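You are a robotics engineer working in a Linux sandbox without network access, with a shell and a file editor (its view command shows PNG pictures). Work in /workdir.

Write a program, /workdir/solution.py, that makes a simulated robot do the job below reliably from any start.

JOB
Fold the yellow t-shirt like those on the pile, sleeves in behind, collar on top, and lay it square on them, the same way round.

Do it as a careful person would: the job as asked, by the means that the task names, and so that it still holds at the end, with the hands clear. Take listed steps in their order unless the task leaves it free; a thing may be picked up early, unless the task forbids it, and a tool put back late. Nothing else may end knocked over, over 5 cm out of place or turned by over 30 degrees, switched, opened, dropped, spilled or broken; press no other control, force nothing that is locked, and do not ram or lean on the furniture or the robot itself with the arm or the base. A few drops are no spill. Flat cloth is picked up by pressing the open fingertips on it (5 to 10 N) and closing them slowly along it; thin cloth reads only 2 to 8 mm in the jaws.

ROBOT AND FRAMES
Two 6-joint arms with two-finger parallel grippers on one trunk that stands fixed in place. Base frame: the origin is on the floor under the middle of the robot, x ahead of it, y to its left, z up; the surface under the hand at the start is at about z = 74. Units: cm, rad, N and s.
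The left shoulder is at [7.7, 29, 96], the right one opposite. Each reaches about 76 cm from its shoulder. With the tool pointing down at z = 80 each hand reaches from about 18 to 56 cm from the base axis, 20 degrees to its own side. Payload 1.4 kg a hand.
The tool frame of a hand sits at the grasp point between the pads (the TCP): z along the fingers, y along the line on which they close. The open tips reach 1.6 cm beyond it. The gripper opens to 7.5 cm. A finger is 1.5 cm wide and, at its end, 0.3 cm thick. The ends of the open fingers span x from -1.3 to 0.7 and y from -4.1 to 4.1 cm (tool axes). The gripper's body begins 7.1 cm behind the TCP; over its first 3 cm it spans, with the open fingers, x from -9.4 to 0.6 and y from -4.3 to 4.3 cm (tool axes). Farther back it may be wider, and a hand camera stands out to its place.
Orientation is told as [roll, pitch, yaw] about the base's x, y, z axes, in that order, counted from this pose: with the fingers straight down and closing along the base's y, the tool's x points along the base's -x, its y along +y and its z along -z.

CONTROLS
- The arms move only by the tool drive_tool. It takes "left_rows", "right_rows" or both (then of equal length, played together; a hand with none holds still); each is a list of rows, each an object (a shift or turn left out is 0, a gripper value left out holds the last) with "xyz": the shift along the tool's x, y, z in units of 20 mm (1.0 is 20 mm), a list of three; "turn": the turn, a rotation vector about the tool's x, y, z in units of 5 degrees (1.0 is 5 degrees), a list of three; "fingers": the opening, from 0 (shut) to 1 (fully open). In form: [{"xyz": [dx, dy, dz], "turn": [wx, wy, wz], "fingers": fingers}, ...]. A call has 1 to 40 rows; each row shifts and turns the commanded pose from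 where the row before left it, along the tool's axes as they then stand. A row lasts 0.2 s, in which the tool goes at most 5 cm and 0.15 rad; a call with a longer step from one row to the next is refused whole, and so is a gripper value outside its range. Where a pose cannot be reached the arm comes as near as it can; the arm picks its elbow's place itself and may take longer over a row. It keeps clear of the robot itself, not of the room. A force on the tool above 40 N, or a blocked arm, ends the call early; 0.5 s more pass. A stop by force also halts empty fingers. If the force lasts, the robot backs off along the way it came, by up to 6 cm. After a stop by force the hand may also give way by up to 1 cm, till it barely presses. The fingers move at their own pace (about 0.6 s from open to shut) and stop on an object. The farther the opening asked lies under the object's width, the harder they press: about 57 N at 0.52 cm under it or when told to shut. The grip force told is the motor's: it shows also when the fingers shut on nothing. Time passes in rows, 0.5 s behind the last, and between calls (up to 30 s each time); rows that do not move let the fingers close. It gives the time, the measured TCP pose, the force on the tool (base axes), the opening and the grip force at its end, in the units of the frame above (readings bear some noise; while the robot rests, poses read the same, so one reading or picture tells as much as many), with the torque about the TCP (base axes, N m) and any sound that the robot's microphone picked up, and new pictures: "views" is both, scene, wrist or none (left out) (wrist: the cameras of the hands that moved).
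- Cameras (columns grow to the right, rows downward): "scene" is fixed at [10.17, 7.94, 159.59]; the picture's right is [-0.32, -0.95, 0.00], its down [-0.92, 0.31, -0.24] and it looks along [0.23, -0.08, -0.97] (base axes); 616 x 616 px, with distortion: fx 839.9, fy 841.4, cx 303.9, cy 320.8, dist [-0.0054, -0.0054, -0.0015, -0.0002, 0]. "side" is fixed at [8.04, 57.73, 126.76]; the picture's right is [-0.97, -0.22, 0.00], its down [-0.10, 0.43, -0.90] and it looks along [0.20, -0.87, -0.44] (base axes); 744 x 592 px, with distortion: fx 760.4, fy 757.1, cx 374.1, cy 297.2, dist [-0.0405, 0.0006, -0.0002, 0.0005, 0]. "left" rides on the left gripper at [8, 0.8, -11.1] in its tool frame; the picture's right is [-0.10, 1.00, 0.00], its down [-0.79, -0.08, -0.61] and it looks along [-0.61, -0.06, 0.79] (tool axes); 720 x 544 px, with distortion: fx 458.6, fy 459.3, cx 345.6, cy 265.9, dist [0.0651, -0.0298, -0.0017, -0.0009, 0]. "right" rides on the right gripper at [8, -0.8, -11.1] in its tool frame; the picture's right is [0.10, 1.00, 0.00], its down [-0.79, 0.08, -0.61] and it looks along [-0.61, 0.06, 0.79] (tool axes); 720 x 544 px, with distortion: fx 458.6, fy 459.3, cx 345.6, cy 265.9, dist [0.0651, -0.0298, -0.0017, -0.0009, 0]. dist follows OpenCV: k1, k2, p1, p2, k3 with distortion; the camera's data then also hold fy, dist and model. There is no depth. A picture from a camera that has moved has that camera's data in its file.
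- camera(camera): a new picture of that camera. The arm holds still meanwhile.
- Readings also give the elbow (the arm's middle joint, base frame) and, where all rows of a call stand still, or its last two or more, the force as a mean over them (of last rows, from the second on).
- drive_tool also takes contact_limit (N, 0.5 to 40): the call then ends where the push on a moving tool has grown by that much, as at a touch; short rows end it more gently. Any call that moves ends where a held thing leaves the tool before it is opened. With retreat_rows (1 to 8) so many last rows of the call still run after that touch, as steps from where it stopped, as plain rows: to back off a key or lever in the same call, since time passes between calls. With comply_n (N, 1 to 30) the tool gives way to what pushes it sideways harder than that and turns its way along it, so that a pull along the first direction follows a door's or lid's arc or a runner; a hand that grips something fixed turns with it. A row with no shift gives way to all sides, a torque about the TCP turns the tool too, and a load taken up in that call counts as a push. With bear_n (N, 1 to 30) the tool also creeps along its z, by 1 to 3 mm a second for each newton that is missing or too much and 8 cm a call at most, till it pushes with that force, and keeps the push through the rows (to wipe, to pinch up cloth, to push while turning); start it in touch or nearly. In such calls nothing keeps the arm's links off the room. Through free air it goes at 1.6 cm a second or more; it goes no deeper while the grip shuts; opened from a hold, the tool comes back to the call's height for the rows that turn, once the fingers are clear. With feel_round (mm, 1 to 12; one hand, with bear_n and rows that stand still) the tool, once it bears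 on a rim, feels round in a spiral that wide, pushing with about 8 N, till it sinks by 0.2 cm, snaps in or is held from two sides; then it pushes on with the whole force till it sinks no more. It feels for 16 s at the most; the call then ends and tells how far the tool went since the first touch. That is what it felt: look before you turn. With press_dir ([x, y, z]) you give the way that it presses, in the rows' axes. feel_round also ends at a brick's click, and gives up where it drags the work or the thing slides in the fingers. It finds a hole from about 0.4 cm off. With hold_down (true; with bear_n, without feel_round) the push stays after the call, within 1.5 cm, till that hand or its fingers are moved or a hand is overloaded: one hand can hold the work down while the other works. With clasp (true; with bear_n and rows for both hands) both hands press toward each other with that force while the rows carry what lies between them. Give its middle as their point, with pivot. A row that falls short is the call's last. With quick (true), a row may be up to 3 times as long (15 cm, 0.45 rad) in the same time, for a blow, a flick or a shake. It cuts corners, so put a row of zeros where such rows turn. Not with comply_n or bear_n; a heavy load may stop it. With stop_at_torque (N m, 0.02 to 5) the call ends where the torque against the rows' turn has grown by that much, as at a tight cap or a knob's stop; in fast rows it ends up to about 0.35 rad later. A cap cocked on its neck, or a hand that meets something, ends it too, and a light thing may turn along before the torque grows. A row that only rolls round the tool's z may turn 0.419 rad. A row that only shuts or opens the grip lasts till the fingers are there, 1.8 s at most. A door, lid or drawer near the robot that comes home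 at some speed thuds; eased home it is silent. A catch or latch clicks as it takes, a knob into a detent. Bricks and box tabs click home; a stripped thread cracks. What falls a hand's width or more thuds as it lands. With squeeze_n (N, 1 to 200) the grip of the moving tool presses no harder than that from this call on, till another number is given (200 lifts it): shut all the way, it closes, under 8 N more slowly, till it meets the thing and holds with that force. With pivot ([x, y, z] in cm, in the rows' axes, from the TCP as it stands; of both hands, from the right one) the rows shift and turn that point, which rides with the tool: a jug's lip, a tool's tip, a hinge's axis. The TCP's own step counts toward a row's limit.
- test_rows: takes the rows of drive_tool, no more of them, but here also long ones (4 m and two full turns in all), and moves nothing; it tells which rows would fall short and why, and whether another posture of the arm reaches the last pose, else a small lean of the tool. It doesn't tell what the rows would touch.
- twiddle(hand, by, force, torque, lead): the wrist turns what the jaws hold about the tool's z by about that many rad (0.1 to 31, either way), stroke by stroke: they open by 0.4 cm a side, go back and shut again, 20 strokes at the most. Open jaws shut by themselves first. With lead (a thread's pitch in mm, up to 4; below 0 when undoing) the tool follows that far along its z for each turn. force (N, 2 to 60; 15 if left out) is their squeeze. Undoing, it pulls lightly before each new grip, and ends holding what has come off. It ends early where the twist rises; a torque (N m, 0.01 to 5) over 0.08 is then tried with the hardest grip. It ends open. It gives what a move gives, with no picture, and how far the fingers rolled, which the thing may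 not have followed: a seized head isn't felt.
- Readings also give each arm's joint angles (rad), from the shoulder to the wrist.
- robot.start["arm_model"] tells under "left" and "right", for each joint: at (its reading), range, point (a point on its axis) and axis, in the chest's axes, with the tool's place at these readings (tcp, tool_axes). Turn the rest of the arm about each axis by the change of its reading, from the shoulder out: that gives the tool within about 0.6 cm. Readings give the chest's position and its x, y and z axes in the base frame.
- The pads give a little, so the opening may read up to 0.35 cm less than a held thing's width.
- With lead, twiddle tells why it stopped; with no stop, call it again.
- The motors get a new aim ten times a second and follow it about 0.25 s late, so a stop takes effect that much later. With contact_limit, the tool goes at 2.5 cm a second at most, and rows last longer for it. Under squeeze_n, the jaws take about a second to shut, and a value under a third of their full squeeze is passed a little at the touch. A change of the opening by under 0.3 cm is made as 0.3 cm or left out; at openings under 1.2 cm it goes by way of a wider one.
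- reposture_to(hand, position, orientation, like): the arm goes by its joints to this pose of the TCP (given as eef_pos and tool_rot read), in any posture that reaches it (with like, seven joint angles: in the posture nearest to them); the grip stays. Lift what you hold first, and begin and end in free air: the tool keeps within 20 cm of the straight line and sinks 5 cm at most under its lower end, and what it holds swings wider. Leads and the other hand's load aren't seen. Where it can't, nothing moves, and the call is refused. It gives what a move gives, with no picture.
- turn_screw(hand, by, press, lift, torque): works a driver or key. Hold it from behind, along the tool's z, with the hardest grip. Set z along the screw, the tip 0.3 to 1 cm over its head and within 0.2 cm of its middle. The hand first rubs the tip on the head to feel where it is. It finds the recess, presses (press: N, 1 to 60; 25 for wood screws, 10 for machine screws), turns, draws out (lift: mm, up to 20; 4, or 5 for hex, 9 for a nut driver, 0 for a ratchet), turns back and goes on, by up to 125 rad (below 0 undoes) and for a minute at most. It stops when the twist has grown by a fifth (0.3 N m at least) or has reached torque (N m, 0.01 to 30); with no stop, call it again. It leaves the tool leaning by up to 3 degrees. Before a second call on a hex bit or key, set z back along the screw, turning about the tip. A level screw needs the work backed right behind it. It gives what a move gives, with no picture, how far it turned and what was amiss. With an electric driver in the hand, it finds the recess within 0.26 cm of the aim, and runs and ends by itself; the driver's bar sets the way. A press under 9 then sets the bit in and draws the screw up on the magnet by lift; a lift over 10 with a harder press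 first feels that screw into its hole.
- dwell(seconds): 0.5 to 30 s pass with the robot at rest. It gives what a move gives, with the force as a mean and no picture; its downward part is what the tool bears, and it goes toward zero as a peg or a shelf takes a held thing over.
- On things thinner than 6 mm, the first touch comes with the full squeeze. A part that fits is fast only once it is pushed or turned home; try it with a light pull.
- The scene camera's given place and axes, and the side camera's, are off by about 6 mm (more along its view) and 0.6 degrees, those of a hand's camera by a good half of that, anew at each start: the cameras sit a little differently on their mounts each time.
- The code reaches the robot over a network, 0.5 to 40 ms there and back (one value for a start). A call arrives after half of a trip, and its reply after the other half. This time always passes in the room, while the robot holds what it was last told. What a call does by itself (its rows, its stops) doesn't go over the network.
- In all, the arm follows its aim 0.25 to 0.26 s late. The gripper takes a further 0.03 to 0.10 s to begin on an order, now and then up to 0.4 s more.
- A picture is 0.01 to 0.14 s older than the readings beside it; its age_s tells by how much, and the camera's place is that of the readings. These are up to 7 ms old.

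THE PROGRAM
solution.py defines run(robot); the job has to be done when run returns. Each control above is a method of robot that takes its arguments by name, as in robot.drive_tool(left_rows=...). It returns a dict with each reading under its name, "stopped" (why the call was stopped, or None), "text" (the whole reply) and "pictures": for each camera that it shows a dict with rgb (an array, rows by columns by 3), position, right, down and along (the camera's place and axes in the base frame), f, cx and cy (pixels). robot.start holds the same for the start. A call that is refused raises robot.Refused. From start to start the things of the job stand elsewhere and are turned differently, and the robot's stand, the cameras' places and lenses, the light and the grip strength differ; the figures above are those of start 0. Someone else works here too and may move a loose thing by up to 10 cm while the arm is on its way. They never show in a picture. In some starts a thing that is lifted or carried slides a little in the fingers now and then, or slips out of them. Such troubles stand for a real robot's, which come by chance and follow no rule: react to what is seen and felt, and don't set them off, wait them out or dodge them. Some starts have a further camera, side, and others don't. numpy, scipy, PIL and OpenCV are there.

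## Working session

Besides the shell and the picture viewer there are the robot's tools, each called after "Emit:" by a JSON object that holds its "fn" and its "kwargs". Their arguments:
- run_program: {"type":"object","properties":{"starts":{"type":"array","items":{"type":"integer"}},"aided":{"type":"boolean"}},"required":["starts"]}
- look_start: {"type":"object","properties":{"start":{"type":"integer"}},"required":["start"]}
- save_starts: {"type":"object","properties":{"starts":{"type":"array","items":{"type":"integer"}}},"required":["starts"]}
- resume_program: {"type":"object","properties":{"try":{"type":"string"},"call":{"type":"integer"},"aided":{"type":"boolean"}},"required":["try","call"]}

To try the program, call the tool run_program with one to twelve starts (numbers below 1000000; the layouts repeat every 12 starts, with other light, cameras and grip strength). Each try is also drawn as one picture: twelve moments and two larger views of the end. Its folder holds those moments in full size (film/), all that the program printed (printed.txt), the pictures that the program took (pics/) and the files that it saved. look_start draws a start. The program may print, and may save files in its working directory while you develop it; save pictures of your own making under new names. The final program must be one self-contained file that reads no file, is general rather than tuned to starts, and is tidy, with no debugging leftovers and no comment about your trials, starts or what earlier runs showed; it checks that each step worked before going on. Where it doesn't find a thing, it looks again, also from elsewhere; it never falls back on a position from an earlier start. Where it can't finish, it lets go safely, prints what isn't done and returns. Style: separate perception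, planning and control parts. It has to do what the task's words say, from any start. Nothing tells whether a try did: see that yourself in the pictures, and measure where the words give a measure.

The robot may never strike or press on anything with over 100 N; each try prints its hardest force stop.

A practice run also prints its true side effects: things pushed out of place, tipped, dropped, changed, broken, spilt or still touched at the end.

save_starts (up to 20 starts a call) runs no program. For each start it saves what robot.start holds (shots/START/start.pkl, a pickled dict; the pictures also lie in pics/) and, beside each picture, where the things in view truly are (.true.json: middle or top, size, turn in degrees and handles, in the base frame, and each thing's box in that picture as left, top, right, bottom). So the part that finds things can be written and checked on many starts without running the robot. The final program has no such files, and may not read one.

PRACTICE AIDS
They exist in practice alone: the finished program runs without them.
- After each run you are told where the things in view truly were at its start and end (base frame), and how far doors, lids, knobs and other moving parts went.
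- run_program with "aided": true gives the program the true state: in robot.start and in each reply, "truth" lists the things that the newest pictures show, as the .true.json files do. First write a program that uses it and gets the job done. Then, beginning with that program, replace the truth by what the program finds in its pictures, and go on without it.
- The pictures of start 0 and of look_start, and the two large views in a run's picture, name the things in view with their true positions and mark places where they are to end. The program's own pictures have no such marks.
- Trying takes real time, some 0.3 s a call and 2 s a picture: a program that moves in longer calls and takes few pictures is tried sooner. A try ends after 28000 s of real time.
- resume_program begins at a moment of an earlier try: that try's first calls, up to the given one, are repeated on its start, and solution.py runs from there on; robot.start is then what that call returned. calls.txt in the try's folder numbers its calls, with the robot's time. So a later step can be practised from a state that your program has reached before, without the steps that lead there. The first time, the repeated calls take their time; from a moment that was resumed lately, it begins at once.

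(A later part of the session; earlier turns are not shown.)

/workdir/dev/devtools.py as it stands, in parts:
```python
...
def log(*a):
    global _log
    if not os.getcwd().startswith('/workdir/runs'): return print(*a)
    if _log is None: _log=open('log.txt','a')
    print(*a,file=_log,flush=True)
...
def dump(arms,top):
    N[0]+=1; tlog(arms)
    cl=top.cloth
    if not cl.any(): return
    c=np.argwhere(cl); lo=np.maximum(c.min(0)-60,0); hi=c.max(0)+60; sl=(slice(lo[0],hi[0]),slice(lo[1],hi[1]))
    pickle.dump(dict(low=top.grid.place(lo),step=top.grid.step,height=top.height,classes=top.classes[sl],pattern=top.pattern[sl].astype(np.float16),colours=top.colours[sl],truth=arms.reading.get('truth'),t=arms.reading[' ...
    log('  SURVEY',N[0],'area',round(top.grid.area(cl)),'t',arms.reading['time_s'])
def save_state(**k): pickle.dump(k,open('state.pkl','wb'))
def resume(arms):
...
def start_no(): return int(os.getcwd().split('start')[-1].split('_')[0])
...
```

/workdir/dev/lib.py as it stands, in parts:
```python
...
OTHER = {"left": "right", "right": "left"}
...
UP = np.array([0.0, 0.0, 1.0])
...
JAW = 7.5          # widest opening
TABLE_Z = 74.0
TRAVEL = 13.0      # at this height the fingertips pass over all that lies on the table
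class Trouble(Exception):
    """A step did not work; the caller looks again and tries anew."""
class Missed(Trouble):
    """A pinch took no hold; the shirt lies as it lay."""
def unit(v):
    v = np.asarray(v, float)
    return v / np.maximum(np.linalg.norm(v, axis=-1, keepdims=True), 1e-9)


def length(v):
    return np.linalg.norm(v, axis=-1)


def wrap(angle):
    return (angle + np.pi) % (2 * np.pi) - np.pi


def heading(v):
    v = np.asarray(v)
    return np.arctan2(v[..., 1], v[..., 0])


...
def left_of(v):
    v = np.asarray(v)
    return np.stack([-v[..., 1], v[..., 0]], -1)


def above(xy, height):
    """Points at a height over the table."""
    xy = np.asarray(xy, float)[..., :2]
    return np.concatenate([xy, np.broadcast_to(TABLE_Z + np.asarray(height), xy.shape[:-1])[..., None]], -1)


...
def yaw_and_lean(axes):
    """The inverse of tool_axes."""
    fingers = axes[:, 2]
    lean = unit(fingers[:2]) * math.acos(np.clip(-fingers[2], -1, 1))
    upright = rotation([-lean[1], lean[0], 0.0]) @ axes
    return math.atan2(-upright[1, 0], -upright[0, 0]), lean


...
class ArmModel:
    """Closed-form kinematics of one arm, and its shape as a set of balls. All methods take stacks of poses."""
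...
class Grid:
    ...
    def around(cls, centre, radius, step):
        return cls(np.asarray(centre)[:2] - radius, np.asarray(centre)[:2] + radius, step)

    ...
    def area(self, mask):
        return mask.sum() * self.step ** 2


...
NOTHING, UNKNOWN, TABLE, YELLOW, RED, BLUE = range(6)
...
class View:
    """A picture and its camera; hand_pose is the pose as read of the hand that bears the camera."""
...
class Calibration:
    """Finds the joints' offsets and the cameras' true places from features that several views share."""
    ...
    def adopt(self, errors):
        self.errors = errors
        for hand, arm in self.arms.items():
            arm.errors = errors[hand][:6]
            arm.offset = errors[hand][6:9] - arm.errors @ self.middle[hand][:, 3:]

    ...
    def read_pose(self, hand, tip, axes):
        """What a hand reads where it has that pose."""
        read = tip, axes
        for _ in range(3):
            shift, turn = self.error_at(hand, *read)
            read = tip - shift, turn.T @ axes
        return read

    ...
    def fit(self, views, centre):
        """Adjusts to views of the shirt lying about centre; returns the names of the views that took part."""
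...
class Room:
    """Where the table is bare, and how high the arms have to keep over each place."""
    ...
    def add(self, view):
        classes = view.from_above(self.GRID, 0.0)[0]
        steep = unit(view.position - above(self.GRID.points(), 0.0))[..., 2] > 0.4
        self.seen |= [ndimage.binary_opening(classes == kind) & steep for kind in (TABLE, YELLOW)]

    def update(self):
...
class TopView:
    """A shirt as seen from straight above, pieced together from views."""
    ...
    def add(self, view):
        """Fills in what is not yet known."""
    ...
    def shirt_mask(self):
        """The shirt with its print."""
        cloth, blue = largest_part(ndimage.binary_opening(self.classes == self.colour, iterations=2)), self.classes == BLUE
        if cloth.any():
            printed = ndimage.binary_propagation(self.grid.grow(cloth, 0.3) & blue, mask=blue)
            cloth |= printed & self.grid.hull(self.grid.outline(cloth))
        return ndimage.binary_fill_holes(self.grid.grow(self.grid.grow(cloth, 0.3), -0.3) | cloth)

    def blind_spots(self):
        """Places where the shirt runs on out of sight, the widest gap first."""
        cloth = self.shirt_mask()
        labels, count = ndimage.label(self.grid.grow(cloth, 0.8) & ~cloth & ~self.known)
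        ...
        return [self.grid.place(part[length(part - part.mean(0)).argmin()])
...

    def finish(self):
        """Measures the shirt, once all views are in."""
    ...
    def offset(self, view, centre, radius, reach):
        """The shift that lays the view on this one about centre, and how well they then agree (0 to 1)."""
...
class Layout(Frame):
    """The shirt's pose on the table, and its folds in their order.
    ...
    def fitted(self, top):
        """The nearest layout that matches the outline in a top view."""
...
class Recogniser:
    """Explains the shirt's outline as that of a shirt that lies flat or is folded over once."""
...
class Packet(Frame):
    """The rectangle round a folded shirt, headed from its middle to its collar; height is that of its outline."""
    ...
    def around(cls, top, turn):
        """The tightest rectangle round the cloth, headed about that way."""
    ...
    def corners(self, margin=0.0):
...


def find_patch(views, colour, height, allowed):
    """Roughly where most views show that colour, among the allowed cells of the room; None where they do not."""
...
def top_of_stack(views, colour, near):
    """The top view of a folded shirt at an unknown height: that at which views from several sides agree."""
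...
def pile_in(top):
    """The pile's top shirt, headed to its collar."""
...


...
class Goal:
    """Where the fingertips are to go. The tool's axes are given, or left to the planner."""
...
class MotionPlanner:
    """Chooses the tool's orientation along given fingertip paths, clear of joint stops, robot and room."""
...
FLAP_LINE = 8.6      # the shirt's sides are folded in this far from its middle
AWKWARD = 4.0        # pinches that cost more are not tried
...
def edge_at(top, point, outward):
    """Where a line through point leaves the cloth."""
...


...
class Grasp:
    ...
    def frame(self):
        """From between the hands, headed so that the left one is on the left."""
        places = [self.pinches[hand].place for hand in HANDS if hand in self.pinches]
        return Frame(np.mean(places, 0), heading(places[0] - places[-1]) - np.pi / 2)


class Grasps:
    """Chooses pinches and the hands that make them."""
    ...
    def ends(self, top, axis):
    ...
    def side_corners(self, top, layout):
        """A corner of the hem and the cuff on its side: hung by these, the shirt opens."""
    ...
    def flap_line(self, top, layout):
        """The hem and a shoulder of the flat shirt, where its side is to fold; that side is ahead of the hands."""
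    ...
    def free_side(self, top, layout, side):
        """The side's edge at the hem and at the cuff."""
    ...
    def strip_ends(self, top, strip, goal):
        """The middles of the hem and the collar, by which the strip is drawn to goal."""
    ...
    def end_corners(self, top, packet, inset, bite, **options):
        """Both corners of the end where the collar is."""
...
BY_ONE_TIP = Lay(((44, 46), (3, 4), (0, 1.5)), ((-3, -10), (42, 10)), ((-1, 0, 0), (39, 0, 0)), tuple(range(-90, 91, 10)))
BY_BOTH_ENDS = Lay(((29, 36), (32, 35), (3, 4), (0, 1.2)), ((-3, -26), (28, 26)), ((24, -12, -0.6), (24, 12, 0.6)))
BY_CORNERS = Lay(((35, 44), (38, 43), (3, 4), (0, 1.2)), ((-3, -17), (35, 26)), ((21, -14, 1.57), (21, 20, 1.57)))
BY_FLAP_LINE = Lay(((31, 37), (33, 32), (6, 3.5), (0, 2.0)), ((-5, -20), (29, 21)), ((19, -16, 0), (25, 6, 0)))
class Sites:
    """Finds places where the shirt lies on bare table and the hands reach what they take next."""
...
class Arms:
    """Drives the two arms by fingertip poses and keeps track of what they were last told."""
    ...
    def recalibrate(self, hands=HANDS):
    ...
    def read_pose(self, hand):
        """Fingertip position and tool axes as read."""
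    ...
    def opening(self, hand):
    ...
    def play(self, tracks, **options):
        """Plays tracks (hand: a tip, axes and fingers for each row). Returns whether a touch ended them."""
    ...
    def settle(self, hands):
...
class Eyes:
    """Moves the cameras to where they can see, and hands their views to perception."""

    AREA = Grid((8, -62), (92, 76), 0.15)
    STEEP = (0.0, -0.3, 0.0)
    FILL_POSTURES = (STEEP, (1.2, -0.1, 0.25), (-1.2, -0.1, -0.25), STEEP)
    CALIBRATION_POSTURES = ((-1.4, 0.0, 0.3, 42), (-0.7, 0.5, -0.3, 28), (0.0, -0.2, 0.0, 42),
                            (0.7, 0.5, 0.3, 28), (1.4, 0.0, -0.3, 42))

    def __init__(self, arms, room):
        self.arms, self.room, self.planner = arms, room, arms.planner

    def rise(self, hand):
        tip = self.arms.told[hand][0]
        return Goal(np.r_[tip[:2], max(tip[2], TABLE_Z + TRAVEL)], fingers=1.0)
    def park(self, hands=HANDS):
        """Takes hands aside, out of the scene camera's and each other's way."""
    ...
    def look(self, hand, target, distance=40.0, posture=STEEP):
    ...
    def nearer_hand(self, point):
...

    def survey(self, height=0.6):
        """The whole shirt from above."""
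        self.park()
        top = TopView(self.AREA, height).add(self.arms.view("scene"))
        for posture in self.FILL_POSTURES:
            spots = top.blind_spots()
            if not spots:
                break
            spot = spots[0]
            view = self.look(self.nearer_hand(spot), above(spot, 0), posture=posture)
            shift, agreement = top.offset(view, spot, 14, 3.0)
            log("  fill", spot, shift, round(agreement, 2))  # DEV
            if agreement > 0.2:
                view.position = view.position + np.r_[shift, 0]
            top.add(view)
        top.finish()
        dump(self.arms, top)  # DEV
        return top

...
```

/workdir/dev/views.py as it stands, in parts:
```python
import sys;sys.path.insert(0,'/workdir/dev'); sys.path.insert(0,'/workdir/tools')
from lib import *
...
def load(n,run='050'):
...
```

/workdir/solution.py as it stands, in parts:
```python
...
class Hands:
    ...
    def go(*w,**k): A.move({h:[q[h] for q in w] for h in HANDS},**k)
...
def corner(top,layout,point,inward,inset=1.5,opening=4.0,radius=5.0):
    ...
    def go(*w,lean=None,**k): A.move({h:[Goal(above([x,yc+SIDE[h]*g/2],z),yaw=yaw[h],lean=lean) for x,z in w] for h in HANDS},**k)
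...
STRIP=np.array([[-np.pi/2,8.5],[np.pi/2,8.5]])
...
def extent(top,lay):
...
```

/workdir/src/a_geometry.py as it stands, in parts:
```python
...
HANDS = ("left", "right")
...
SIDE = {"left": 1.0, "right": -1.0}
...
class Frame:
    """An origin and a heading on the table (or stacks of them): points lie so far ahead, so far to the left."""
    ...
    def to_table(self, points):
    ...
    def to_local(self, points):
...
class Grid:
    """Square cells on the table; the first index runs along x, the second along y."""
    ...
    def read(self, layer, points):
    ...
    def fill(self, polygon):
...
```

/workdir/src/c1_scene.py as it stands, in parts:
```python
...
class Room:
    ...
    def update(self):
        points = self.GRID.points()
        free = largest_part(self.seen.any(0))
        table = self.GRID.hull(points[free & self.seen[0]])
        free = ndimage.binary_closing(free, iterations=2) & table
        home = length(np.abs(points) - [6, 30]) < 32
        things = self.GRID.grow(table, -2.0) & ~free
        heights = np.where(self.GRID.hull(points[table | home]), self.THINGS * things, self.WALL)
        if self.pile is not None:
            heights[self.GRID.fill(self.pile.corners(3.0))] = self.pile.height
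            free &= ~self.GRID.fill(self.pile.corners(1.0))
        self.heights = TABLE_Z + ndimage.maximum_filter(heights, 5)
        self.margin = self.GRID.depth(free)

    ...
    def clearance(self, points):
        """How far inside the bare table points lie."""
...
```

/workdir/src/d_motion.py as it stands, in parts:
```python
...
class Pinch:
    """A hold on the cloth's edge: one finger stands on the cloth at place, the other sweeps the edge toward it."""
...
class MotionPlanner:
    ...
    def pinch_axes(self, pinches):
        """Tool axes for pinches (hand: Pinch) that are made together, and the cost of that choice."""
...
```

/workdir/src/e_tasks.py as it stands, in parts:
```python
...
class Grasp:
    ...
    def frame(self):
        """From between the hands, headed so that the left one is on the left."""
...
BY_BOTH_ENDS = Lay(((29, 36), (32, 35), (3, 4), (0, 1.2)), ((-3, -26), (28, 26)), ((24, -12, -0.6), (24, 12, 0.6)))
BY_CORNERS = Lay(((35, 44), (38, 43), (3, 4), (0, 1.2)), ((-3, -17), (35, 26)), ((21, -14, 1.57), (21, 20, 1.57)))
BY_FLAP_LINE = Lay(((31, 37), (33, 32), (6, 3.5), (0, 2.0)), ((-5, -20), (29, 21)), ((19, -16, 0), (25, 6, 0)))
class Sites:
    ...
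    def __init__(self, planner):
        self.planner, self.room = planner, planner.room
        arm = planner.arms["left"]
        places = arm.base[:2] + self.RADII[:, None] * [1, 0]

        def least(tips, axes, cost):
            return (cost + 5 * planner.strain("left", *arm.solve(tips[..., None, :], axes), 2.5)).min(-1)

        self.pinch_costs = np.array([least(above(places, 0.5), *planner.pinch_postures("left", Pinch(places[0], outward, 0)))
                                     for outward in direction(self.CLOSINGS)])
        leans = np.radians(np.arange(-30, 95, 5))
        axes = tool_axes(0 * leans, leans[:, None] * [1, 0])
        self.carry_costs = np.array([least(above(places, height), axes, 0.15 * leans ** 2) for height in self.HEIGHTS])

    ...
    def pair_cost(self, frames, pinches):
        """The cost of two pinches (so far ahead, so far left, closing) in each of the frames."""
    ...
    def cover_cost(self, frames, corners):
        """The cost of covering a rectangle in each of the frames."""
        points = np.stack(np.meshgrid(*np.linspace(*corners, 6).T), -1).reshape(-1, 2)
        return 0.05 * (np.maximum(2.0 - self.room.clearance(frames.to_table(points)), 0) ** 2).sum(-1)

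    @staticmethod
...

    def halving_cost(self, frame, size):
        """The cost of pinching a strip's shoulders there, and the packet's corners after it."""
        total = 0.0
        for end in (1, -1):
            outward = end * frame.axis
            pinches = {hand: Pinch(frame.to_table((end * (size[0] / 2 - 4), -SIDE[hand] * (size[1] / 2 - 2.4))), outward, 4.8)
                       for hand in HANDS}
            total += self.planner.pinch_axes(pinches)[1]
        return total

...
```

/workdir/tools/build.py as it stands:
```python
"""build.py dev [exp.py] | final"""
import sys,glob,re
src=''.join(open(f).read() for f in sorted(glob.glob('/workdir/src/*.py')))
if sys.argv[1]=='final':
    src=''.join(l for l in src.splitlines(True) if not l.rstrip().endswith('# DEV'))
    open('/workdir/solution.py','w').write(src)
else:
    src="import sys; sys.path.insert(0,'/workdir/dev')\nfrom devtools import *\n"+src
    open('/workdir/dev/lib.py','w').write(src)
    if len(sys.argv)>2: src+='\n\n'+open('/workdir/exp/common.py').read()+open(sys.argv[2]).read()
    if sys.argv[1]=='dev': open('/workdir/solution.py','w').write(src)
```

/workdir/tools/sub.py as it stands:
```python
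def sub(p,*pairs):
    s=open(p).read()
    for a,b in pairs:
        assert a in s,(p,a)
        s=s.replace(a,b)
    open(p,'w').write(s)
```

View /workdir/v/a.jpg

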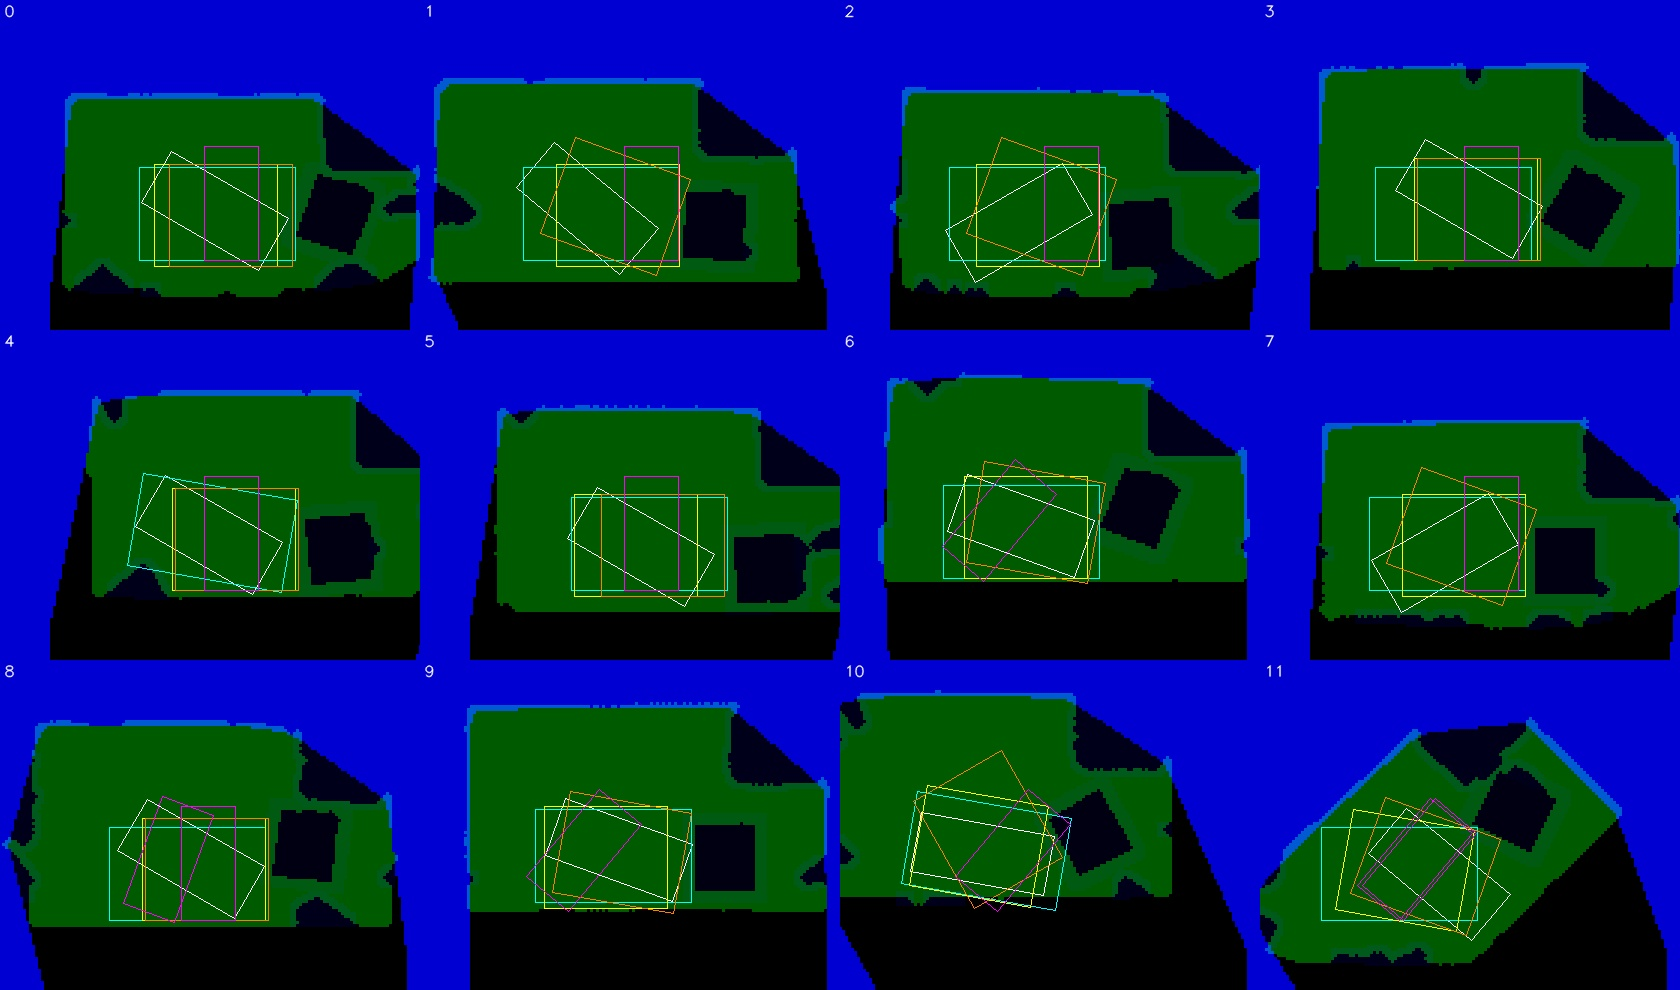

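```bash
cd /workdir; python3 - <<'E'
import sys; sys.path.insert(0,'/workdir/tools')
from sub import sub
s=open('src/e_tasks.py').read()
s=s[:s.index('    def halving_cost')]+'''    def room_behind(self, frames, size):
        """How far a strip can be drawn toward the robot by its shoulders."""
        shoulders = frames.to_table((size / 2 - [4.0, 2.4]) * np.array([(1, 1), (1, -1)]))
        return np.clip((shoulders[..., 0].min(-1, keepdims=True) - self.NEAREST) / np.abs(np.cos(frames.turn)), 0, 14)

    def halving_cost(self, frame, size):
        """The cost of pinching a strip's shoulders there, and the packet's corners after the fold."""
        drawn = Frame(frame.origin + self.room_behind(frame, size) * frame.axis, frame.turn)
        return sum(self.planner.pinch_axes({
            hand: Pinch(site.to_table((size / 2 - [4.0, 2.4]) * [end, -SIDE[hand]]), end * site.axis, 4.8) for hand in HANDS})[1]
            for site, end in ((frame, 1), (drawn, -1)))

    def halving_site(self, strip):
        """Where the strip is best folded in half, with its collar toward the robot; and the cost."""
        frames = self.frames(Grid((38, -20), (58, 40), 1.5), range(140, 221, 10))
        pull = self.room_behind(frames, strip.size)[..., None]
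        drawn = Frame(frames.origin + pull * frames.axis, frames.turn)
        along, across = strip.size / 2 - [1.5, 2.4]
        cost = (self.cover_cost(frames, (-strip.size / 2 - 1, strip.size / 2 + 1)) + 0.05 * pull[:, 0, 0]
                + self.pair_cost(frames, [(along, across, 0), (along, -across, 0)])
                + self.pair_cost(drawn, [(-along, across, 0), (-along, -across, 0)]))
        sites = [(Frame(frames.origin[i, 0], frames.turn[i, 0]), cost[i]) for i in cost.argsort()[:16:2]]
        sites = [(site, rough, self.halving_cost(site, strip.size)) for site, rough in sites]
        site, _, exact = min(sites, key=lambda entry: entry[1] + entry[2])
        return site, exact
'''
open('src/e_tasks.py','w').write(s)
sub('src/e_tasks.py',
('''        points = np.stack(np.meshgrid(*np.linspace(*corners, 6).T), -1).reshape(-1, 2)
        return 0.05 * (np.maximum(2.0 - self.room.clearance(frames.to_table(points)), 0) ** 2).sum(-1)
''','''        points = frames.to_table(np.stack(np.meshgrid(*np.linspace(*corners, 6).T), -1).reshape(-1, 2))
        off_pile = (np.abs(self.room.pile.to_local(points)) - self.room.pile.size / 2).max(-1)
        return (0.05 * np.maximum(2.0 - self.room.clearance(points), 0) ** 2 + 0.5 * np.maximum(3.0 - off_pile, 0) ** 2).sum(-1)
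'''),
('((-3, -17), (35, 26))','((2, -17), (35, 26))'),
('def least(tips, axes, cost):','def least(tips, axes, cost, reserve=2.5):'),
('axes), 2.5)).min(-1)','axes), reserve)).min(-1)'),
('0.15 * leans ** 2)','0.15 * leans ** 2, 1.5)'))
sub('src/c1_scene.py',('heights[self.GRID.fill(self.pile.corners(3.0))] = self.pile.height','heights[self.GRID.fill(self.pile.corners(2.5))] = self.pile.height + 1.0'))
E
python3 tools/build.py lib; python3 dev/sites.py
```

```text
 0 Al(26,32,-60)0.5 Ar(26,22,-60)0.5 B(26,4,0)0.5 C+(26,0,0)0.8 C-(26,4,0)0.9 D+(26,4,0)0.6 D-(26,0,0)0.7 F(42,2,180)2.4 F(42,2,180)2.4  2.5
 1 Al(28,6,50)0.6 Ar(28,32,-60)0.6 B(26,16,0)0.7 C+(26,8,0)0.9 C-(26,16,0)1.0 D+(26,10,0)0.7 D-(30,18,-20)0.9 F(48,1,180)3.1 F(48,1,180)3.1  3.2
 2 Al(26,32,-60)0.5 Ar(26,20,-50)0.5 B(26,14,0)0.6 C+(26,6,0)0.9 C-(26,14,0)1.0 D+(26,10,0)0.7 D-(30,14,-20)0.8 F(47,-0,180)2.9 F(47,-0,180)2.9  2.8
 3 Al(34,-10,60)0.6 Ar(32,22,-60)0.6 B(26,12,0)0.5 C+(26,2,0)0.9 C-(26,10,0)0.9 D+(28,4,0)0.7 D-(28,6,0)1.1 F(42,2,180)2.4 F(42,2,180)2.4  3.1
 4 Al(32,-10,60)0.6 Ar(32,20,-60)0.6 B(30,6,-10)0.7 C+(26,-4,0)0.8 C-(26,2,0)0.8 D+(28,-2,0)0.9 D-(28,-2,0)0.8 F(42,-2,180)2.4 F(42,-2,180)2.4  3.2
 5 Al(28,-14,60)0.5 Ar(28,22,-60)0.5 B(26,0,0)0.4 C+(26,0,0)0.8 C-(26,0,0)0.8 D+(26,4,0)0.6 D-(26,-4,0)0.6 F(42,2,180)2.4 F(42,2,180)2.4  3.6
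 6 Al(38,-2,70)0.7 Ar(38,34,-80)0.9 B(32,16,0)1.1 C+(26,8,0)0.9 C-(26,16,0)1.0 D+(32,14,0)1.3 D-(34,14,-10)2.0 F(52,-0,180)5.6 F(52,-0,180)5.6  3.0
 7 Al(26,32,-60)0.6 Ar(26,28,-60)0.5 B(26,14,0)0.6 C+(26,4,0)0.9 C-(26,14,0)1.0 D+(26,8,0)0.7 D-(30,14,-20)0.8 F(46,-2,180)2.8 F(46,-2,180)2.8  3.4
 8 Al(32,-4,60)0.6 Ar(32,28,-60)0.7 B(26,14,0)0.6 C+(26,4,0)0.9 C-(26,14,0)1.0 D+(28,8,0)0.7 D-(28,8,0)1.3 F(47,-2,180)4.9 F(47,-2,180)4.9  2.8
 9 Al(40,-8,70)0.7 Ar(38,30,-70)0.8 B(32,12,0)1.0 C+(26,4,0)0.9 C-(26,14,0)1.0 D+(32,16,0)1.7 D-(34,12,-10)2.3 F(48,-2,180)5.1 F(48,-2,180)5.1  2.8
10 Al(42,48,-80)1.1 Ar(34,44,-70)12.4 B(40,40,-40)14.6 C+(32,32,-20)3.6 C-(34,44,-30)11.9 D+(36,32,-10)4.6 D-(48,38,-60)5.6 F(53,20,160)11.3 F(53,20,160)11.3  3.5
11 Al(26,2,50)0.6 Ar(26,36,-70)0.7 B(26,30,0)2.2 C+(26,24,0)1.6 C-(34,38,-40)1.8 D+(28,30,-10)1.2 D-(30,28,-20)1.5 F(44,24,160)7.7 F(44,24,160)7.7  2.7
```

```bash
cd /workdir; python3 - <<'E'
import sys; sys.path.insert(0,'/workdir/tools')
from sub import sub
s=open('src/g_skills.py').read()
s=s[:s.index('    def survey(')]+'''    def look_around(self, targets):
        """Views of targets (place, height, distance, posture) that can be had; they add to the map of the room."""
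        views = []
        for place, height, distance, posture in targets:
            try:
                views.append(self.look(self.nearer_hand(place), above(place, height), distance, posture))
            except Trouble:
                log("  skipped a view")  # DEV
                continue
            self.room.add(views[-1])
        self.room.update()
        return views

    def scan_table(self):
        return self.look_around((place, 0, 48, posture) for place, posture in self.SCAN)

    def survey(self, height=0.6):
        """The whole shirt from above."""
        self.park()
        top = TopView(self.AREA, height).add(self.arms.view("scene"))
        if self.AREA.area(top.shirt_mask()) < 20:
            for view in self.scan_table():
                top.add(view)
        for posture in self.FILL_POSTURES:
            spots = top.blind_spots()
            if not spots:
                break
            view = self.look(self.nearer_hand(spots[0]), above(spots[0], 0), posture=posture)
            shift, agreement = top.offset(view, spots[0], 14, 3.0)
            log("  fill", spots[0], shift, round(agreement, 2))  # DEV
            if agreement > 0.2:
                view.position = view.position + np.r_[shift, 0]
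            top.add(view)
        top.finish()
        dump(self.arms, top)  # DEV
        return top

    def survey_stack(self, colour, near):
        """The top shirt of the pile from above."""
        views = self.look_around((near, 5, 48, posture) for posture in self.FILL_POSTURES[:3])
        if not views:
            raise Trouble("there is no view of the pile")
        top = top_of_stack(views, colour, near)
        for posture in self.FILL_POSTURES[:2]:
            for view in self.look_around((spot, top.height, 42, posture) for spot in top.blind_spots()[:1]):
                top.add(view).finish()
        dump(self.arms, top)  # DEV
        return top

    def calibrate(self, centre):
        """Views the shirt from many sides, to learn the cameras' and the joints' errors and the table's extent."""
        self.park()
        views = [self.arms.view("scene")]
        for hand in HANDS:
            for *posture, distance in self.CALIBRATION_POSTURES:
                try:
                    views.append(self.look(hand, above(centre, 2), distance, posture))
                except Trouble:
                    log("  skipped a view")  # DEV
                    continue
        used = self.arms.calibration.fit(views, centre)
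        log("  used", "".join(name[0] for name in used), {k: np.r_[np.degrees(e[:6]), e[6:9]] if len(e) > 6 else np.r_[np.degrees(e[:3]), e[3:]] for k, e in self.arms.calibration.errors.items()})  # DEV
        self.arms.recalibrate()
        self.room.seen[:] = False
        for view in views:
            self.room.add(view)
        self.room.update()
        return views


# ======================================================================================
# Control: handling cloth
# ======================================================================================

class Hands:
    """Takes, carries and lays cloth."""

    HOVER = 4.5
    EMPTY = 0.06         # jaws that read less hold nothing

    def __init__(self, arms, eyes):
        self.arms, self.eyes, self.planner = arms, eyes, arms.planner
        self.held = {}       # for each hand that holds cloth, its yaw against the heading of the lane
        self.gap = 0.0       # between the hands

    def aim(self, top, pinches):
        """Brings the hands over their pinches; returns what close views add to each place."""
        axes, cost = self.planner.pinch_axes(pinches)
        log("  pinch", {h: (p.place, np.degrees(wrap(yaw_and_lean(axes[h])[0] - heading(p.outward) + np.pi / 2) % np.pi + np.pi / 2).round() % 180 - 90, np.degrees(yaw_and_lean(axes[h])[1]).round()) for h, p in pinches.items()}, round(cost, 2))  # DEV
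        mark([p.place for p in pinches.values()])  # DEV
        self.eyes.park([hand for hand in HANDS if hand not in pinches])
        self.arms.move({hand: [self.eyes.rise(hand), Goal(above(pinch.middle, TRAVEL), fingers=1.0),
                               Goal(above(pinch.middle, pinch.height + self.HOVER), axes[hand])]
                        for hand, pinch in pinches.items()})
        self.arms.settle(pinches)
        corrections = {}
        for hand, pinch in pinches.items():
            shift, agreement = top.offset(self.arms.view(hand), pinch.place, 8, 2.5)
            log("  close", hand, shift, round(agreement, 2))  # DEV
            corrections[hand] = -shift * np.clip(4 * agreement - 0.8, 0, 0.9)
        return corrections

    def take(self, top, grasp, least=EMPTY, press=6.0):
        """Presses the open fingertips on the cloth and closes them along it."""
        if not grasp.pinches:
            raise Trouble("no hold on the shirt is within reach")
        pinches, sweeps, shifts = grasp.pinches, {}, {}
        corrections = self.aim(top, pinches)
        for hand, pinch in pinches.items():
            closing = unit(self.arms.told[hand][1][:2, 1])
            sweeps[hand] = -closing * np.sign(closing @ pinch.outward) * pinch.opening / 2
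            shifts[hand] = np.r_[pinch.place - sweeps[hand] + corrections[hand] - self.arms.tip(hand)[:2], -2.0]
        self.arms.shift(shifts, speed=0.8, fingers={hand: pinch.opening / JAW for hand, pinch in pinches.items()})
        for hand, pinch in pinches.items():
            tip, axes = self.arms.told[hand]
            wait = [(tip, axes, None)] * math.ceil(4 + (tip[2] - TABLE_Z) / 0.32)
            shut = [(tip + np.r_[sweeps[hand], 0] * part, axes, pinch.opening / JAW * (1 - part))
                    for part in np.linspace(0.2, 1, 5)]
            self.arms.play({hand: wait + shut}, bear_n=press, press_dir=(axes.T @ -UP).tolist())
            self.held[hand] = yaw_and_lean(axes)[0] - grasp.frame.turn
        self.gap = grasp.gap
        log("  HELD", [self.arms.opening(hand) for hand in pinches], round(self.gap, 1))  # DEV
        if min(self.arms.opening(hand) for hand in pinches) < least:
            self.release()
            raise Missed("a pinch took no hold")

    def move(self, goals, speed):
        self.arms.move(goals, speed)
        if min(self.arms.opening(hand) for hand in self.held) < self.EMPTY:
            raise Trouble("the shirt slipped out of the fingers")

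    def carry(self, stations, speed=2.5):
        """Goes through stations (lane, so far ahead, so high), with the hands side by side across each lane."""
        def goal(hand, lane, ahead, height):
            return Goal(above(lane.to_table((ahead, SIDE[hand] * self.gap / 2)), height),
                        yaw=self.held[hand] + lane.turn if len(self.held) > 1 else None)
        self.move({hand: [goal(hand, *station) for station in stations] for hand in self.held}, speed)

    def follow(self, lane, path, speed=2.5):
        self.carry([(lane, *point) for point in path], speed)

    def stretch(self, widest):
        """Draws the hands apart till the cloth holds them back, then gives a little."""
        while True:
            line = self.arms.told["left"][0] - self.arms.told["right"][0]
            if length(line) > widest or length(line) - length(self.arms.tip("left") - self.arms.tip("right")) > 0.9:
                break
            self.arms.shift({hand: 0.6 * SIDE[hand] * unit(line) for hand in HANDS})
        log("  GAP", round(self.gap, 1), round(length(line), 1))  # DEV
        self.gap = length(line) - 1.2

    def lay(self, lay, lane, slack=0.0):
        """Lifts the held cloth clear, pulls it taut by up to slack, lays it along the lane and lets go."""
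        self.arms.shift({hand: 5 * UP for hand in self.held})
        self.follow(lane, lay.path[:1], 3.5)
        if len(self.held) > 1:
            self.stretch(self.gap + slack)
        self.follow(lane, lay.path[1:], 3.0)
        self.release()

    def release(self, hands=HANDS):
        hands = [hand for hand in hands if self.held.pop(hand, None) is not None]
        if hands:
            openings = {hand: max(2.5, self.arms.opening(hand)) / JAW for hand in hands}
            self.arms.shift({hand: np.zeros(3) for hand in hands}, fingers=openings)
            self.arms.shift({hand: 5 * UP for hand in hands}, speed=1.5)
'''
open('src/g_skills.py','w').write(s)
sub('src/g_skills.py',('''    CALIBRATION_POSTURES =''','''    SCAN = (((36, -36), (-0.5, -0.2, 0)), ((58, -12), (0, 0, 0)), ((36, 38), (0.5, -0.2, 0)), ((58, 24), (0, 0, 0)))
    CALIBRATION_POSTURES ='''))
sub('src/e_tasks.py',('''        return Frame(np.mean(places, 0), heading(places[0] - places[-1]) - np.pi / 2)''','''        return Frame(np.mean(places, 0), wrap(heading(places[0] - places[-1]) - np.pi / 2))'''))
sub('dev/devtools.py',("def save_state(","""def mark(points):
    f=f'top{N[0]:02d}.pkl'
    if os.path.exists(f): d=pickle.load(open(f,'rb')); d['marks']=points; pickle.dump(d,open(f,'wb'))
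def save_state("""),
("    log('  SURVEY',N[0],'area',round(top.grid.area(cl)),'t',arms.reading['time_s'])","    log('  SURVEY',N[0],'area',round(top.grid.area(cl)),'t',arms.reading['time_s'],'cpu',round(time.process_time()),'real',round(time.time()-T0))"))
E
cat >> src/e_tasks.py <<'E'


# ======================================================================================
# Planning: the folds
# ======================================================================================

def arc(start, end, rise, end_height):
    """Points (ahead, left, height) on a half ellipse from start to end."""
    angles = np.linspace(0, np.pi, 7)[1:]
    parts = (1 - np.cos(angles)) / 2
    return np.c_[start + parts[:, None] * (end - start), 1 + (end_height - 1) * parts + rise * np.sin(angles)]


def side_fold_ways(top, layout, grasp, side, width):
    """For each hand, the points (on the table, height) that fold the free side in and leave a strip that wide."""
    cloth, ways = layout.to_local(top.points), {}
    for hand, pinch in grasp.pinches.items():
        at_cuff = SIDE[hand] == grasp.collar
        start = layout.to_local(pinch.place)
        folded_edge = np.percentile(side * cloth[np.abs(cloth[:, 0] - (7 if at_cuff else -15)) < 3, 1], 0.5)
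        end = np.array([start[0], side * (2 * (folded_edge + width) - (0.0 if at_cuff else 1.5)) - start[1]])
        way = arc(start, end, 7.0, 2.2) if at_cuff else arc(start, end, 2.8, 1.6)
        ways[hand] = above(layout.to_table(way), way[:, 2])
    return ways


def halving_path(span):
    """Takes the shoulders over to the hem, so far ahead."""
    return (2, 5), (7, 11), (span / 2 - 1, 14.5), (span - 8, 11), (span - 2, 6), (span, 3)


def raising_path(drop, height):
    """Stands a packet up on its fold, so far behind the hands, and lifts the fold to that height."""
    return [(1 - drop * (1 - math.cos(angle)), 1 + drop * math.sin(angle)) for angle in (0.35, 0.75, 1.15, 1.57)] \
        + [(-drop, drop + height)]


def lowering_path(drop, height):
    """Sets a hanging packet's fold down at that height, and lays the packet forward."""
    return [(1, drop + height - 0.5)] + [(drop * math.cos(angle), height + 0.5 + (drop - 1) * math.sin(angle))
                                         for angle in (1.2, 0.85)] + [(0.88 * drop, height + 7), (drop, height + 2.2)]
E
cat > src/h_job.py <<'E'


# ======================================================================================
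# The job
# ======================================================================================

class Job:
    """Each step looks at the shirt, checks the step before it, acts, and returns the step that comes next."""

    MAX_STEPS = 40
    STRIP_WIDTH = 17.4

    def __init__(self, robot):
        self.start = robot.start
        self.start = start_of(robot)  # DEV
        models = {hand: ArmModel(self.start, hand) for hand in HANDS}
        self.room = Room()
        planner = MotionPlanner(models, self.room)
        self.arms = Arms(robot, planner, Calibration(models))
        self.eyes = Eyes(self.arms, self.room)
        self.hands = Hands(self.arms, self.eyes)
        self.grasps, self.sites, self.recogniser = Grasps(planner), Sites(planner), Recogniser()
        self.lane = None         # of the last lay by one tip
        self.tip_lays = 0        # so many of these in a row
        self.face_up = False     # known from the last lay, whether or not the print shows
        self.expected = None     # how the last step was to leave the shirt

    def run(self):
        step, misses = self.get_bearings, 0
        step = restore(self) or step  # DEV
        for _ in range(self.MAX_STEPS):
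            if checkpoint(self, step): return True  # DEV
            try:
                step, misses = step(), 0
            except Trouble as trouble:
                log("  TROUBLE", trouble)  # DEV
                misses = misses + 1 if isinstance(trouble, Missed) else 0
                if not 0 < misses < 3:
                    self.let_go()
                    step = self.spread if self.room.pile else self.get_bearings
            if step is None:
                return True
        return False

    def let_go(self):
        """After trouble: cloth that still hangs from a hand is laid on the table."""
        self.tip_lays, self.face_up = 0, False
        hanging = [hand for hand in self.hands.held if self.arms.opening(hand) > Hands.EMPTY
                   and self.arms.tip(hand)[2] > TABLE_Z + 10]
        try:
            self.hands.release([hand for hand in HANDS if hand not in hanging[:1]])
            if hanging:
                self.eyes.park([OTHER[hanging[0]]])
                self.lay_by_one_tip()
        except Trouble:
            self.hands.release()

    def get_bearings(self):
        views = [View(name, picture) for name, picture in self.start["pictures"].items()]
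        for view in views:
            self.room.add(view)
        self.room.update()
        views = self.eyes.calibrate(self.eyes.survey(2.0).centre) + self.eyes.scan_table()
        self.find_pile(find_patch(views, RED, 5.0, self.room.heights < TABLE_Z + Room.WALL))
        return self.spread

    def find_pile(self, near):
        if near is None:
            raise Trouble("the pile is not in sight")
        self.room.pile = pile_in(self.eyes.survey_stack(RED, near))
        self.room.update()
        log("  PILE", show(self.room.pile))  # DEV

    # Spreading the shirt out, and the first side's fold

    def spread(self):
        top = self.eyes.survey(0.6 if self.lane else 2.0)
        layout = self.recogniser.layout(top)
        log("  LAYOUT", show(layout), top.print_at, self.face_up)  # DEV
        if layout.misfit < 1.0:
            grasp = self.grasps.flap_line(top, layout)
            if grasp.cost < AWKWARD:
                return self.lay_by_flap_line(top, grasp)
        if layout.misfit < 1.3:
            grasp = self.grasps.side_corners(top, layout)
            if grasp.cost < AWKWARD:
                self.lay_by_both_hands(top, grasp, BY_CORNERS, 8)
                return self.spread
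        if self.tip_lays >= 2:
            grasp = self.grasps.ends(top, self.lane.axis)
            if grasp.cost < AWKWARD and grasp.gap > 39:
                self.lay_by_both_hands(top, grasp, BY_BOTH_ENDS, 50 - grasp.gap)
                return self.spread
        hand_costs = {hand: self.sites.lane(BY_ONE_TIP, [hand], 0)[1] for hand in HANDS}
        self.hands.take(top, self.grasps.tip(top, self.lane.origin if self.tip_lays else top.centre, hand_costs))
        self.lay_by_one_tip()
        return self.spread

    def lay_by_one_tip(self):
        """The point that hung lowest comes to lie at the lane's far end; it is mostly a corner."""
        self.lane, self.hands.gap = self.sites.lane(BY_ONE_TIP, self.hands.held, 0)[0], 0.0
        log("  LAY one tip", show(self.lane))  # DEV
        self.hands.lay(BY_ONE_TIP, self.lane)
        self.tip_lays, self.face_up = self.tip_lays + 1, False

    def lay_by_both_hands(self, top, grasp, lay, slack):
        lane = self.sites.lane(lay, HANDS, grasp.gap + slack / 2, grasp.collar)[0]
        log("  LAY", {id(BY_CORNERS): "corners", id(BY_BOTH_ENDS): "ends", id(BY_FLAP_LINE): "flap"}[id(lay)], show(lane), grasp.collar)  # DEV
        self.hands.take(top, grasp)
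        self.hands.lay(lay, lane, slack)
        self.tip_lays, self.face_up = 0, False
        return lane

    def lay_by_flap_line(self, top, grasp):
        """Turns the shirt over; the side beyond the hands falls in on top of it."""
        was_face_up = self.face_up or top.print_at is not None
        lane = self.lay_by_both_hands(top, grasp, BY_FLAP_LINE, 6)
        self.face_up = not was_face_up
        if self.face_up:
            return self.spread
        self.expected = Layout(lane.to_table((5.0, 0.8 * grasp.collar)), lane.turn + grasp.collar * np.pi / 2,
                               np.array([(grasp.collar * np.pi / 2, FLAP_LINE)]))
        return self.fold_second_side

    # Folding

    def fold_second_side(self):
        top = self.eyes.survey()
        layout = self.expected.fitted(top)
        log("  ONE FLAP", show(layout), top.print_at)  # DEV
        angle, line = layout.folds[0]
        if layout.misfit > 0.9 or abs(math.cos(angle)) > 0.15 or abs(line - FLAP_LINE) > 1.8 or top.print_at is not None:
            raise Trouble("the first side is not folded in neatly")
        side = -np.sign(math.sin(angle))
        grasp = self.grasps.free_side(top, layout, side)
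        self.hands.take(top, grasp)
        lean = 1.0 * side * left_of(layout.axis)
        self.hands.move({hand: [Goal(tip, yaw=self.hands.held[hand] + grasp.frame.turn, lean=lean) for tip in way]
                         for hand, way in side_fold_ways(top, layout, grasp, side, self.STRIP_WIDTH).items()}, 2.5)
        self.hands.release()
        self.expected = layout
        return self.fold_in_half

    def fold_in_half(self):
        top = self.eyes.survey(1.0)
        strip = Packet.around(top, self.expected.turn)
        log("  STRIP", show(strip))  # DEV
        if np.abs(strip.size - [37.5, self.STRIP_WIDTH]).max() > 3.0 or strip.filled < 0.8:
            raise Trouble("the sides are not folded in neatly")
        site, least = self.sites.halving_site(strip)
        if abs(wrap(strip.turn - site.turn)) > 0.3 or length(strip.origin - site.origin) > 6 \
                or self.sites.halving_cost(strip, strip.size) > least + 3:
            return self.draw_strip(top, strip, site)
        grasp = self.grasps.end_corners(top, strip, 2.3, 3.0, height=0.8)
        lane, pull = Frame(grasp.frame.origin, strip.turn + np.pi), self.sites.room_behind(strip, strip.size)[0]
        hem = np.mean([edge_at(top, strip.to_table((-strip.size[0] / 2, side * 6.0)), lane.axis) for side in (1, -1)], 0)
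        self.hands.take(top, grasp)
        lane = Frame(lane.to_table((-pull, 0)), grasp.frame.turn)
        log("  HALVE", show(lane), round(pull, 1))  # DEV
        self.hands.follow(lane, ((pull, 1.8), (0, 1.8))[:2 * (pull > 1)] + halving_path(length(hem - grasp.frame.origin) - 1.5))
        self.hands.release()
        self.expected = lane
        return self.lay_on_pile

    def draw_strip(self, top, strip, site):
        """Draws the strip by both its ends to the site, or as far toward it as the wrists allow."""
        def toward(part):
            return Frame(strip.origin + part * (site.origin - strip.origin), strip.turn + part * wrap(site.turn - strip.turn))

        for part in (1.0, 0.75, 0.5):
            grasp = self.grasps.strip_ends(top, strip, toward(part))
            if grasp.cost < AWKWARD:
                break
        log("  DRAW", show(site), part)  # DEV
        self.hands.take(top, grasp)
        middle, twist = strip.to_local(grasp.frame.origin), grasp.frame.turn - strip.turn
        self.hands.carry([(Frame(frame.to_table(middle), frame.turn + twist), 0, 2.0)
                          for frame in map(toward, np.linspace(0, part, 6))], 2.0)
        self.hands.release()
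        self.expected = toward(part)
        return self.fold_in_half

    def lay_on_pile(self):
        self.find_pile(self.room.pile.origin)
        top = self.eyes.survey(1.5)
        packet, pile = Packet.around(top, self.expected.turn), self.room.pile
        log("  PACKET", show(packet), None if top.print_at is None else packet.to_local(top.print_at))  # DEV
        if np.abs(packet.size - pile.size).max() > 3.5 or packet.filled < 0.75 or top.print_at is None:
            raise Trouble("the shirt is not folded neatly")
        grasp = self.grasps.end_corners(top, packet, 2.5, 4.0, height=0.8)
        self.hands.take(top, grasp, least=0.3)
        held = packet.to_local(grasp.frame.origin)
        drop, level = held[0] + packet.size[0] / 2 + 1.3, pile.height + 1.0
        lane = Frame(pile.to_table(held - [drop - 1.0, 0]), pile.turn + wrap(grasp.frame.turn - packet.turn))
        self.hands.follow(grasp.frame, raising_path(drop, level + 4))
        self.hands.follow(lane, [(0.5, drop + level + 4)])
        self.hands.follow(lane, lowering_path(drop, level), 2.0)
        self.hands.release()
        return self.inspect

    def inspect(self):
        pile = self.room.pile
        top = self.eyes.survey_stack(YELLOW, pile.origin)
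        packet = Packet.around(top, pile.turn)
        log("  FINAL", show(packet), pile.to_local(packet.origin), np.degrees(wrap(packet.turn - pile.turn)).round(1))  # DEV
        self.eyes.park()


def run(robot):
    if not Job(robot).run():
        print("The shirt is not folded and laid on the pile.")
E
cat >> dev/devtools.py <<'E'
def show(f):
    o=f'({f.origin[0]:.1f},{f.origin[1]:.1f},{np.degrees(f.turn)%360:.0f})'
    if hasattr(f,'folds'): o+=' folds'+str([(round(np.degrees(a)%360),round(float(d),1)) for a,d in f.folds])+f' misfit {f.misfit:.2f}'
    if hasattr(f,'size'): o+=f' size {f.size} h{f.height} fill {f.filled:.2f} stray {f.stray:.1f}'
    return o
def _pack(x): return (type(x).__name__,dict(x.__dict__)) if hasattr(x,'origin') else x
def _unpack(x,G): return G[x[0]](**x[1]) if isinstance(x,tuple) else x
KEYS=('lane','tip_lays','face_up','expected'); CFG={'stop':(),'max_t':1e9,'steps':99}
def calls():
    return CFG.get('calls',0)
def checkpoint(job,step):
    t=job.arms.reading['time_s']; log('STEP',step.__name__,'t',t,'call',calls())
    st=dict(step=step.__name__,errors=job.arms.calibration.errors,seen=job.room.seen,pile=_pack(job.room.pile),sent=job.arms.sent,t=t,call=calls(),
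            p={h:job.arms.read_pose(h)[0] for h in('left','right')},**{k:_pack(getattr(job,k)) for k in KEYS})
    pickle.dump(st,open(f'state{calls():04d}.pkl','wb')); CFG['steps']-=1
    return step.__name__ in CFG['stop'] or t>CFG['max_t'] or CFG['steps']<0
def restore(job):
    A=job.arms; t=A.reading['time_s']
    class Counting:
        def __init__(s,r): s.r=r
        def __getattr__(s,k):
            f=getattr(s.r,k)
            if not callable(f) or k=='Refused': return f
            def g(**kw): CFG['calls']=calls()+1; return f(**kw)
            return g
    A.robot=Counting(A.robot)
    if t==0: return None
    best=(9,)
    for f in sorted(glob.glob(f'/workdir/runs/*_start{start_no()}/state0*.pkl')):
        s=pickle.load(open(f,'rb')); d=max(np.abs(s['p'][h]-A.read_pose(h)[0]).max() for h in s['p'])+0.01*abs(s['t']-t)
        if d<best[0]-1e-6: best=(d,f,s)
    d,f,s=best; log('resumed',f,round(d,2)); G=type(job).__init__.__globals__; CFG['calls']=s['call']
    A.sent=s['sent']; A.calibration.adopt(s['errors']); A.recalibrate(); job.room.seen=s['seen']; job.room.pile=_unpack(s['pile'],G); job.room.update()
    for k in KEYS:
        if k in s: setattr(job,k,_unpack(s[k],G))
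    return getattr(job,s['step'])
def variant(first): return int(os.path.basename(os.getcwd())[:3])-first
def start_of(robot):
    if 'arm_model' in robot.start:
        if os.getcwd().startswith('/workdir/runs'): pickle.dump({k:v for k,v in robot.start.items() if k in('arm_model','chest position')},open(f'/workdir/dev/models/{start_no()}.pkl','wb'))
        return robot.start
    return pickle.load(open(f'/workdir/dev/models/{start_no()}.pkl','rb'))
E
mkdir -p dev/models; cat > tools/build.py <<'E'
"""build.py dev [exp.py | python text] | lib | final"""
import sys,glob,re,os
src=''.join(open(f).read() for f in sorted(glob.glob('/workdir/src/*.py')))
if sys.argv[1]=='final':
    src=''.join(l for l in src.splitlines(True) if not l.rstrip().endswith('# DEV'))
    open('/workdir/solution.py','w').write(src)
else:
    src="import sys; sys.path.insert(0,'/workdir/dev')\nfrom devtools import *\n"+src
    open('/workdir/dev/lib.py','w').write(src)
    src+='''
_run=run
def run(robot):
    import traceback
    try: _run(robot)
    except Exception: log(traceback.format_exc()[-900:]); print('EXC')
    log('END cpu',round(time.process_time()),'real',round(time.time()-T0))
'''
    for a in sys.argv[2:]: src+='\n'+(open(a).read() if os.path.exists(a) else a)+'\n'
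    if sys.argv[1]=='dev': open('/workdir/solution.py','w').write(src)
E
python3 tools/build.py dev "CFG['steps']=3"; python3 dev/fake.py 2 | grep -v "^t=" | cut -c1-200; head -20 runs/050_start0/calls.txt | cut -c1-100
```

```text
STEP get_bearings t 0.0 call 0
  T [[32.2, -4.2, 75.7], [31.8, -1.0, 74.1], [37.6, -1.3, 74.1], [29.4, 10.5, 74.1]] [39.8, 3.7, 74.4] 0.23 80.1
  SURVEY 1 area 282 t 3.1 cpu 4 real 3
  used slllllrrrrr {'left': array([ 0., -0., -0., -0.,  0.,  0.,  0.,  0., -0.]), 'right': array([-0., -0.,  0.,  0.,  0., -0., -0., -0., -0.]), 'scene': array([-0., -0.,  0.,  0., -0.,  0.])}
  violation 1.84
  violation 3.51
  violation 6.02
  skipped a view
  T [[32.2, -4.2, 75.7], [31.8, -1.0, 74.1], [37.6, -1.3, 74.1], [29.4, 10.5, 74.1]] [39.8, 3.7, 74.4] 0.23 80.1
  SURVEY 2 area 341 t 67.8 cpu 19 real 15
  PILE (31.3,-27.2,8) size [19.5 22.4] h1.0 fill 0.78 stray 0.4
STEP spread t 67.8 call 78
  T [[32.2, -4.2, 75.7], [31.8, -1.0, 74.1], [37.6, -1.3, 74.1], [29.4, 10.5, 74.1]] [39.8, 3.7, 74.4] 0.23 80.1
  SURVEY 3 area 281 t 70.1 cpu 20 real 16
  LAYOUT (25.6,0.8,293) folds[(270, 0.0)] misfit 2.63 None False
  pinch {'left': (array([27.5,  6.1]), 0.0, array([0., 0.]))} 0.01
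  close left [ 0.1 -0.8] 0.49
  HELD [0.3] 0.0
  LAY one tip (26.0,32.0,300)
STEP spread t 91.6 call 94
  T [[32.2, -4.2, 75.7], [31.8, -1.0, 74.1], [37.6, -1.3, 74.1], [29.4, 10.5, 74.1]] [39.8, 3.7, 74.4] 0.23 80.1
  SURVEY 4 area 291 t 93.7 cpu 23 real 19
  LAYOUT (34.3,-7.3,159) folds[(90, -0.0)] misfit 2.57 None False
  pinch {'right': (array([40.1, -5.6]), 0.0, array([0., 0.]))} 0.0
  close right [0.  0.1] 0.76
  HELD [0.3] 0.0
  LAY one tip (26.0,20.0,310)
STEP spread t 114.6 call 110
END cpu 25 real 21
done 20.770302295684814
1 0.9 s test_rows
2 4.0 s drive_tool
3 4.0 s camera
4 4.2 s camera
5 4.6 s test_rows
6 8.4 s drive_tool
7 9.2 s drive_tool
8 9.2 s camera
9 9.5 s test_rows
10 11.7 s drive_tool
11 12.4 s drive_tool
12 12.5 s camera
13 12.8 s test_rows
14 14.9 s drive_tool
15 15.7 s drive_tool
16 15.7 s camera
17 16.1 s test_rows
18 18.4 s drive_tool
19 19.2 s drive_tool
20 19.2 s camera
```

```bash
cd /workdir; python3 tools/build.py dev "CFG['max_t']=640"
```

```text
(no output)
```

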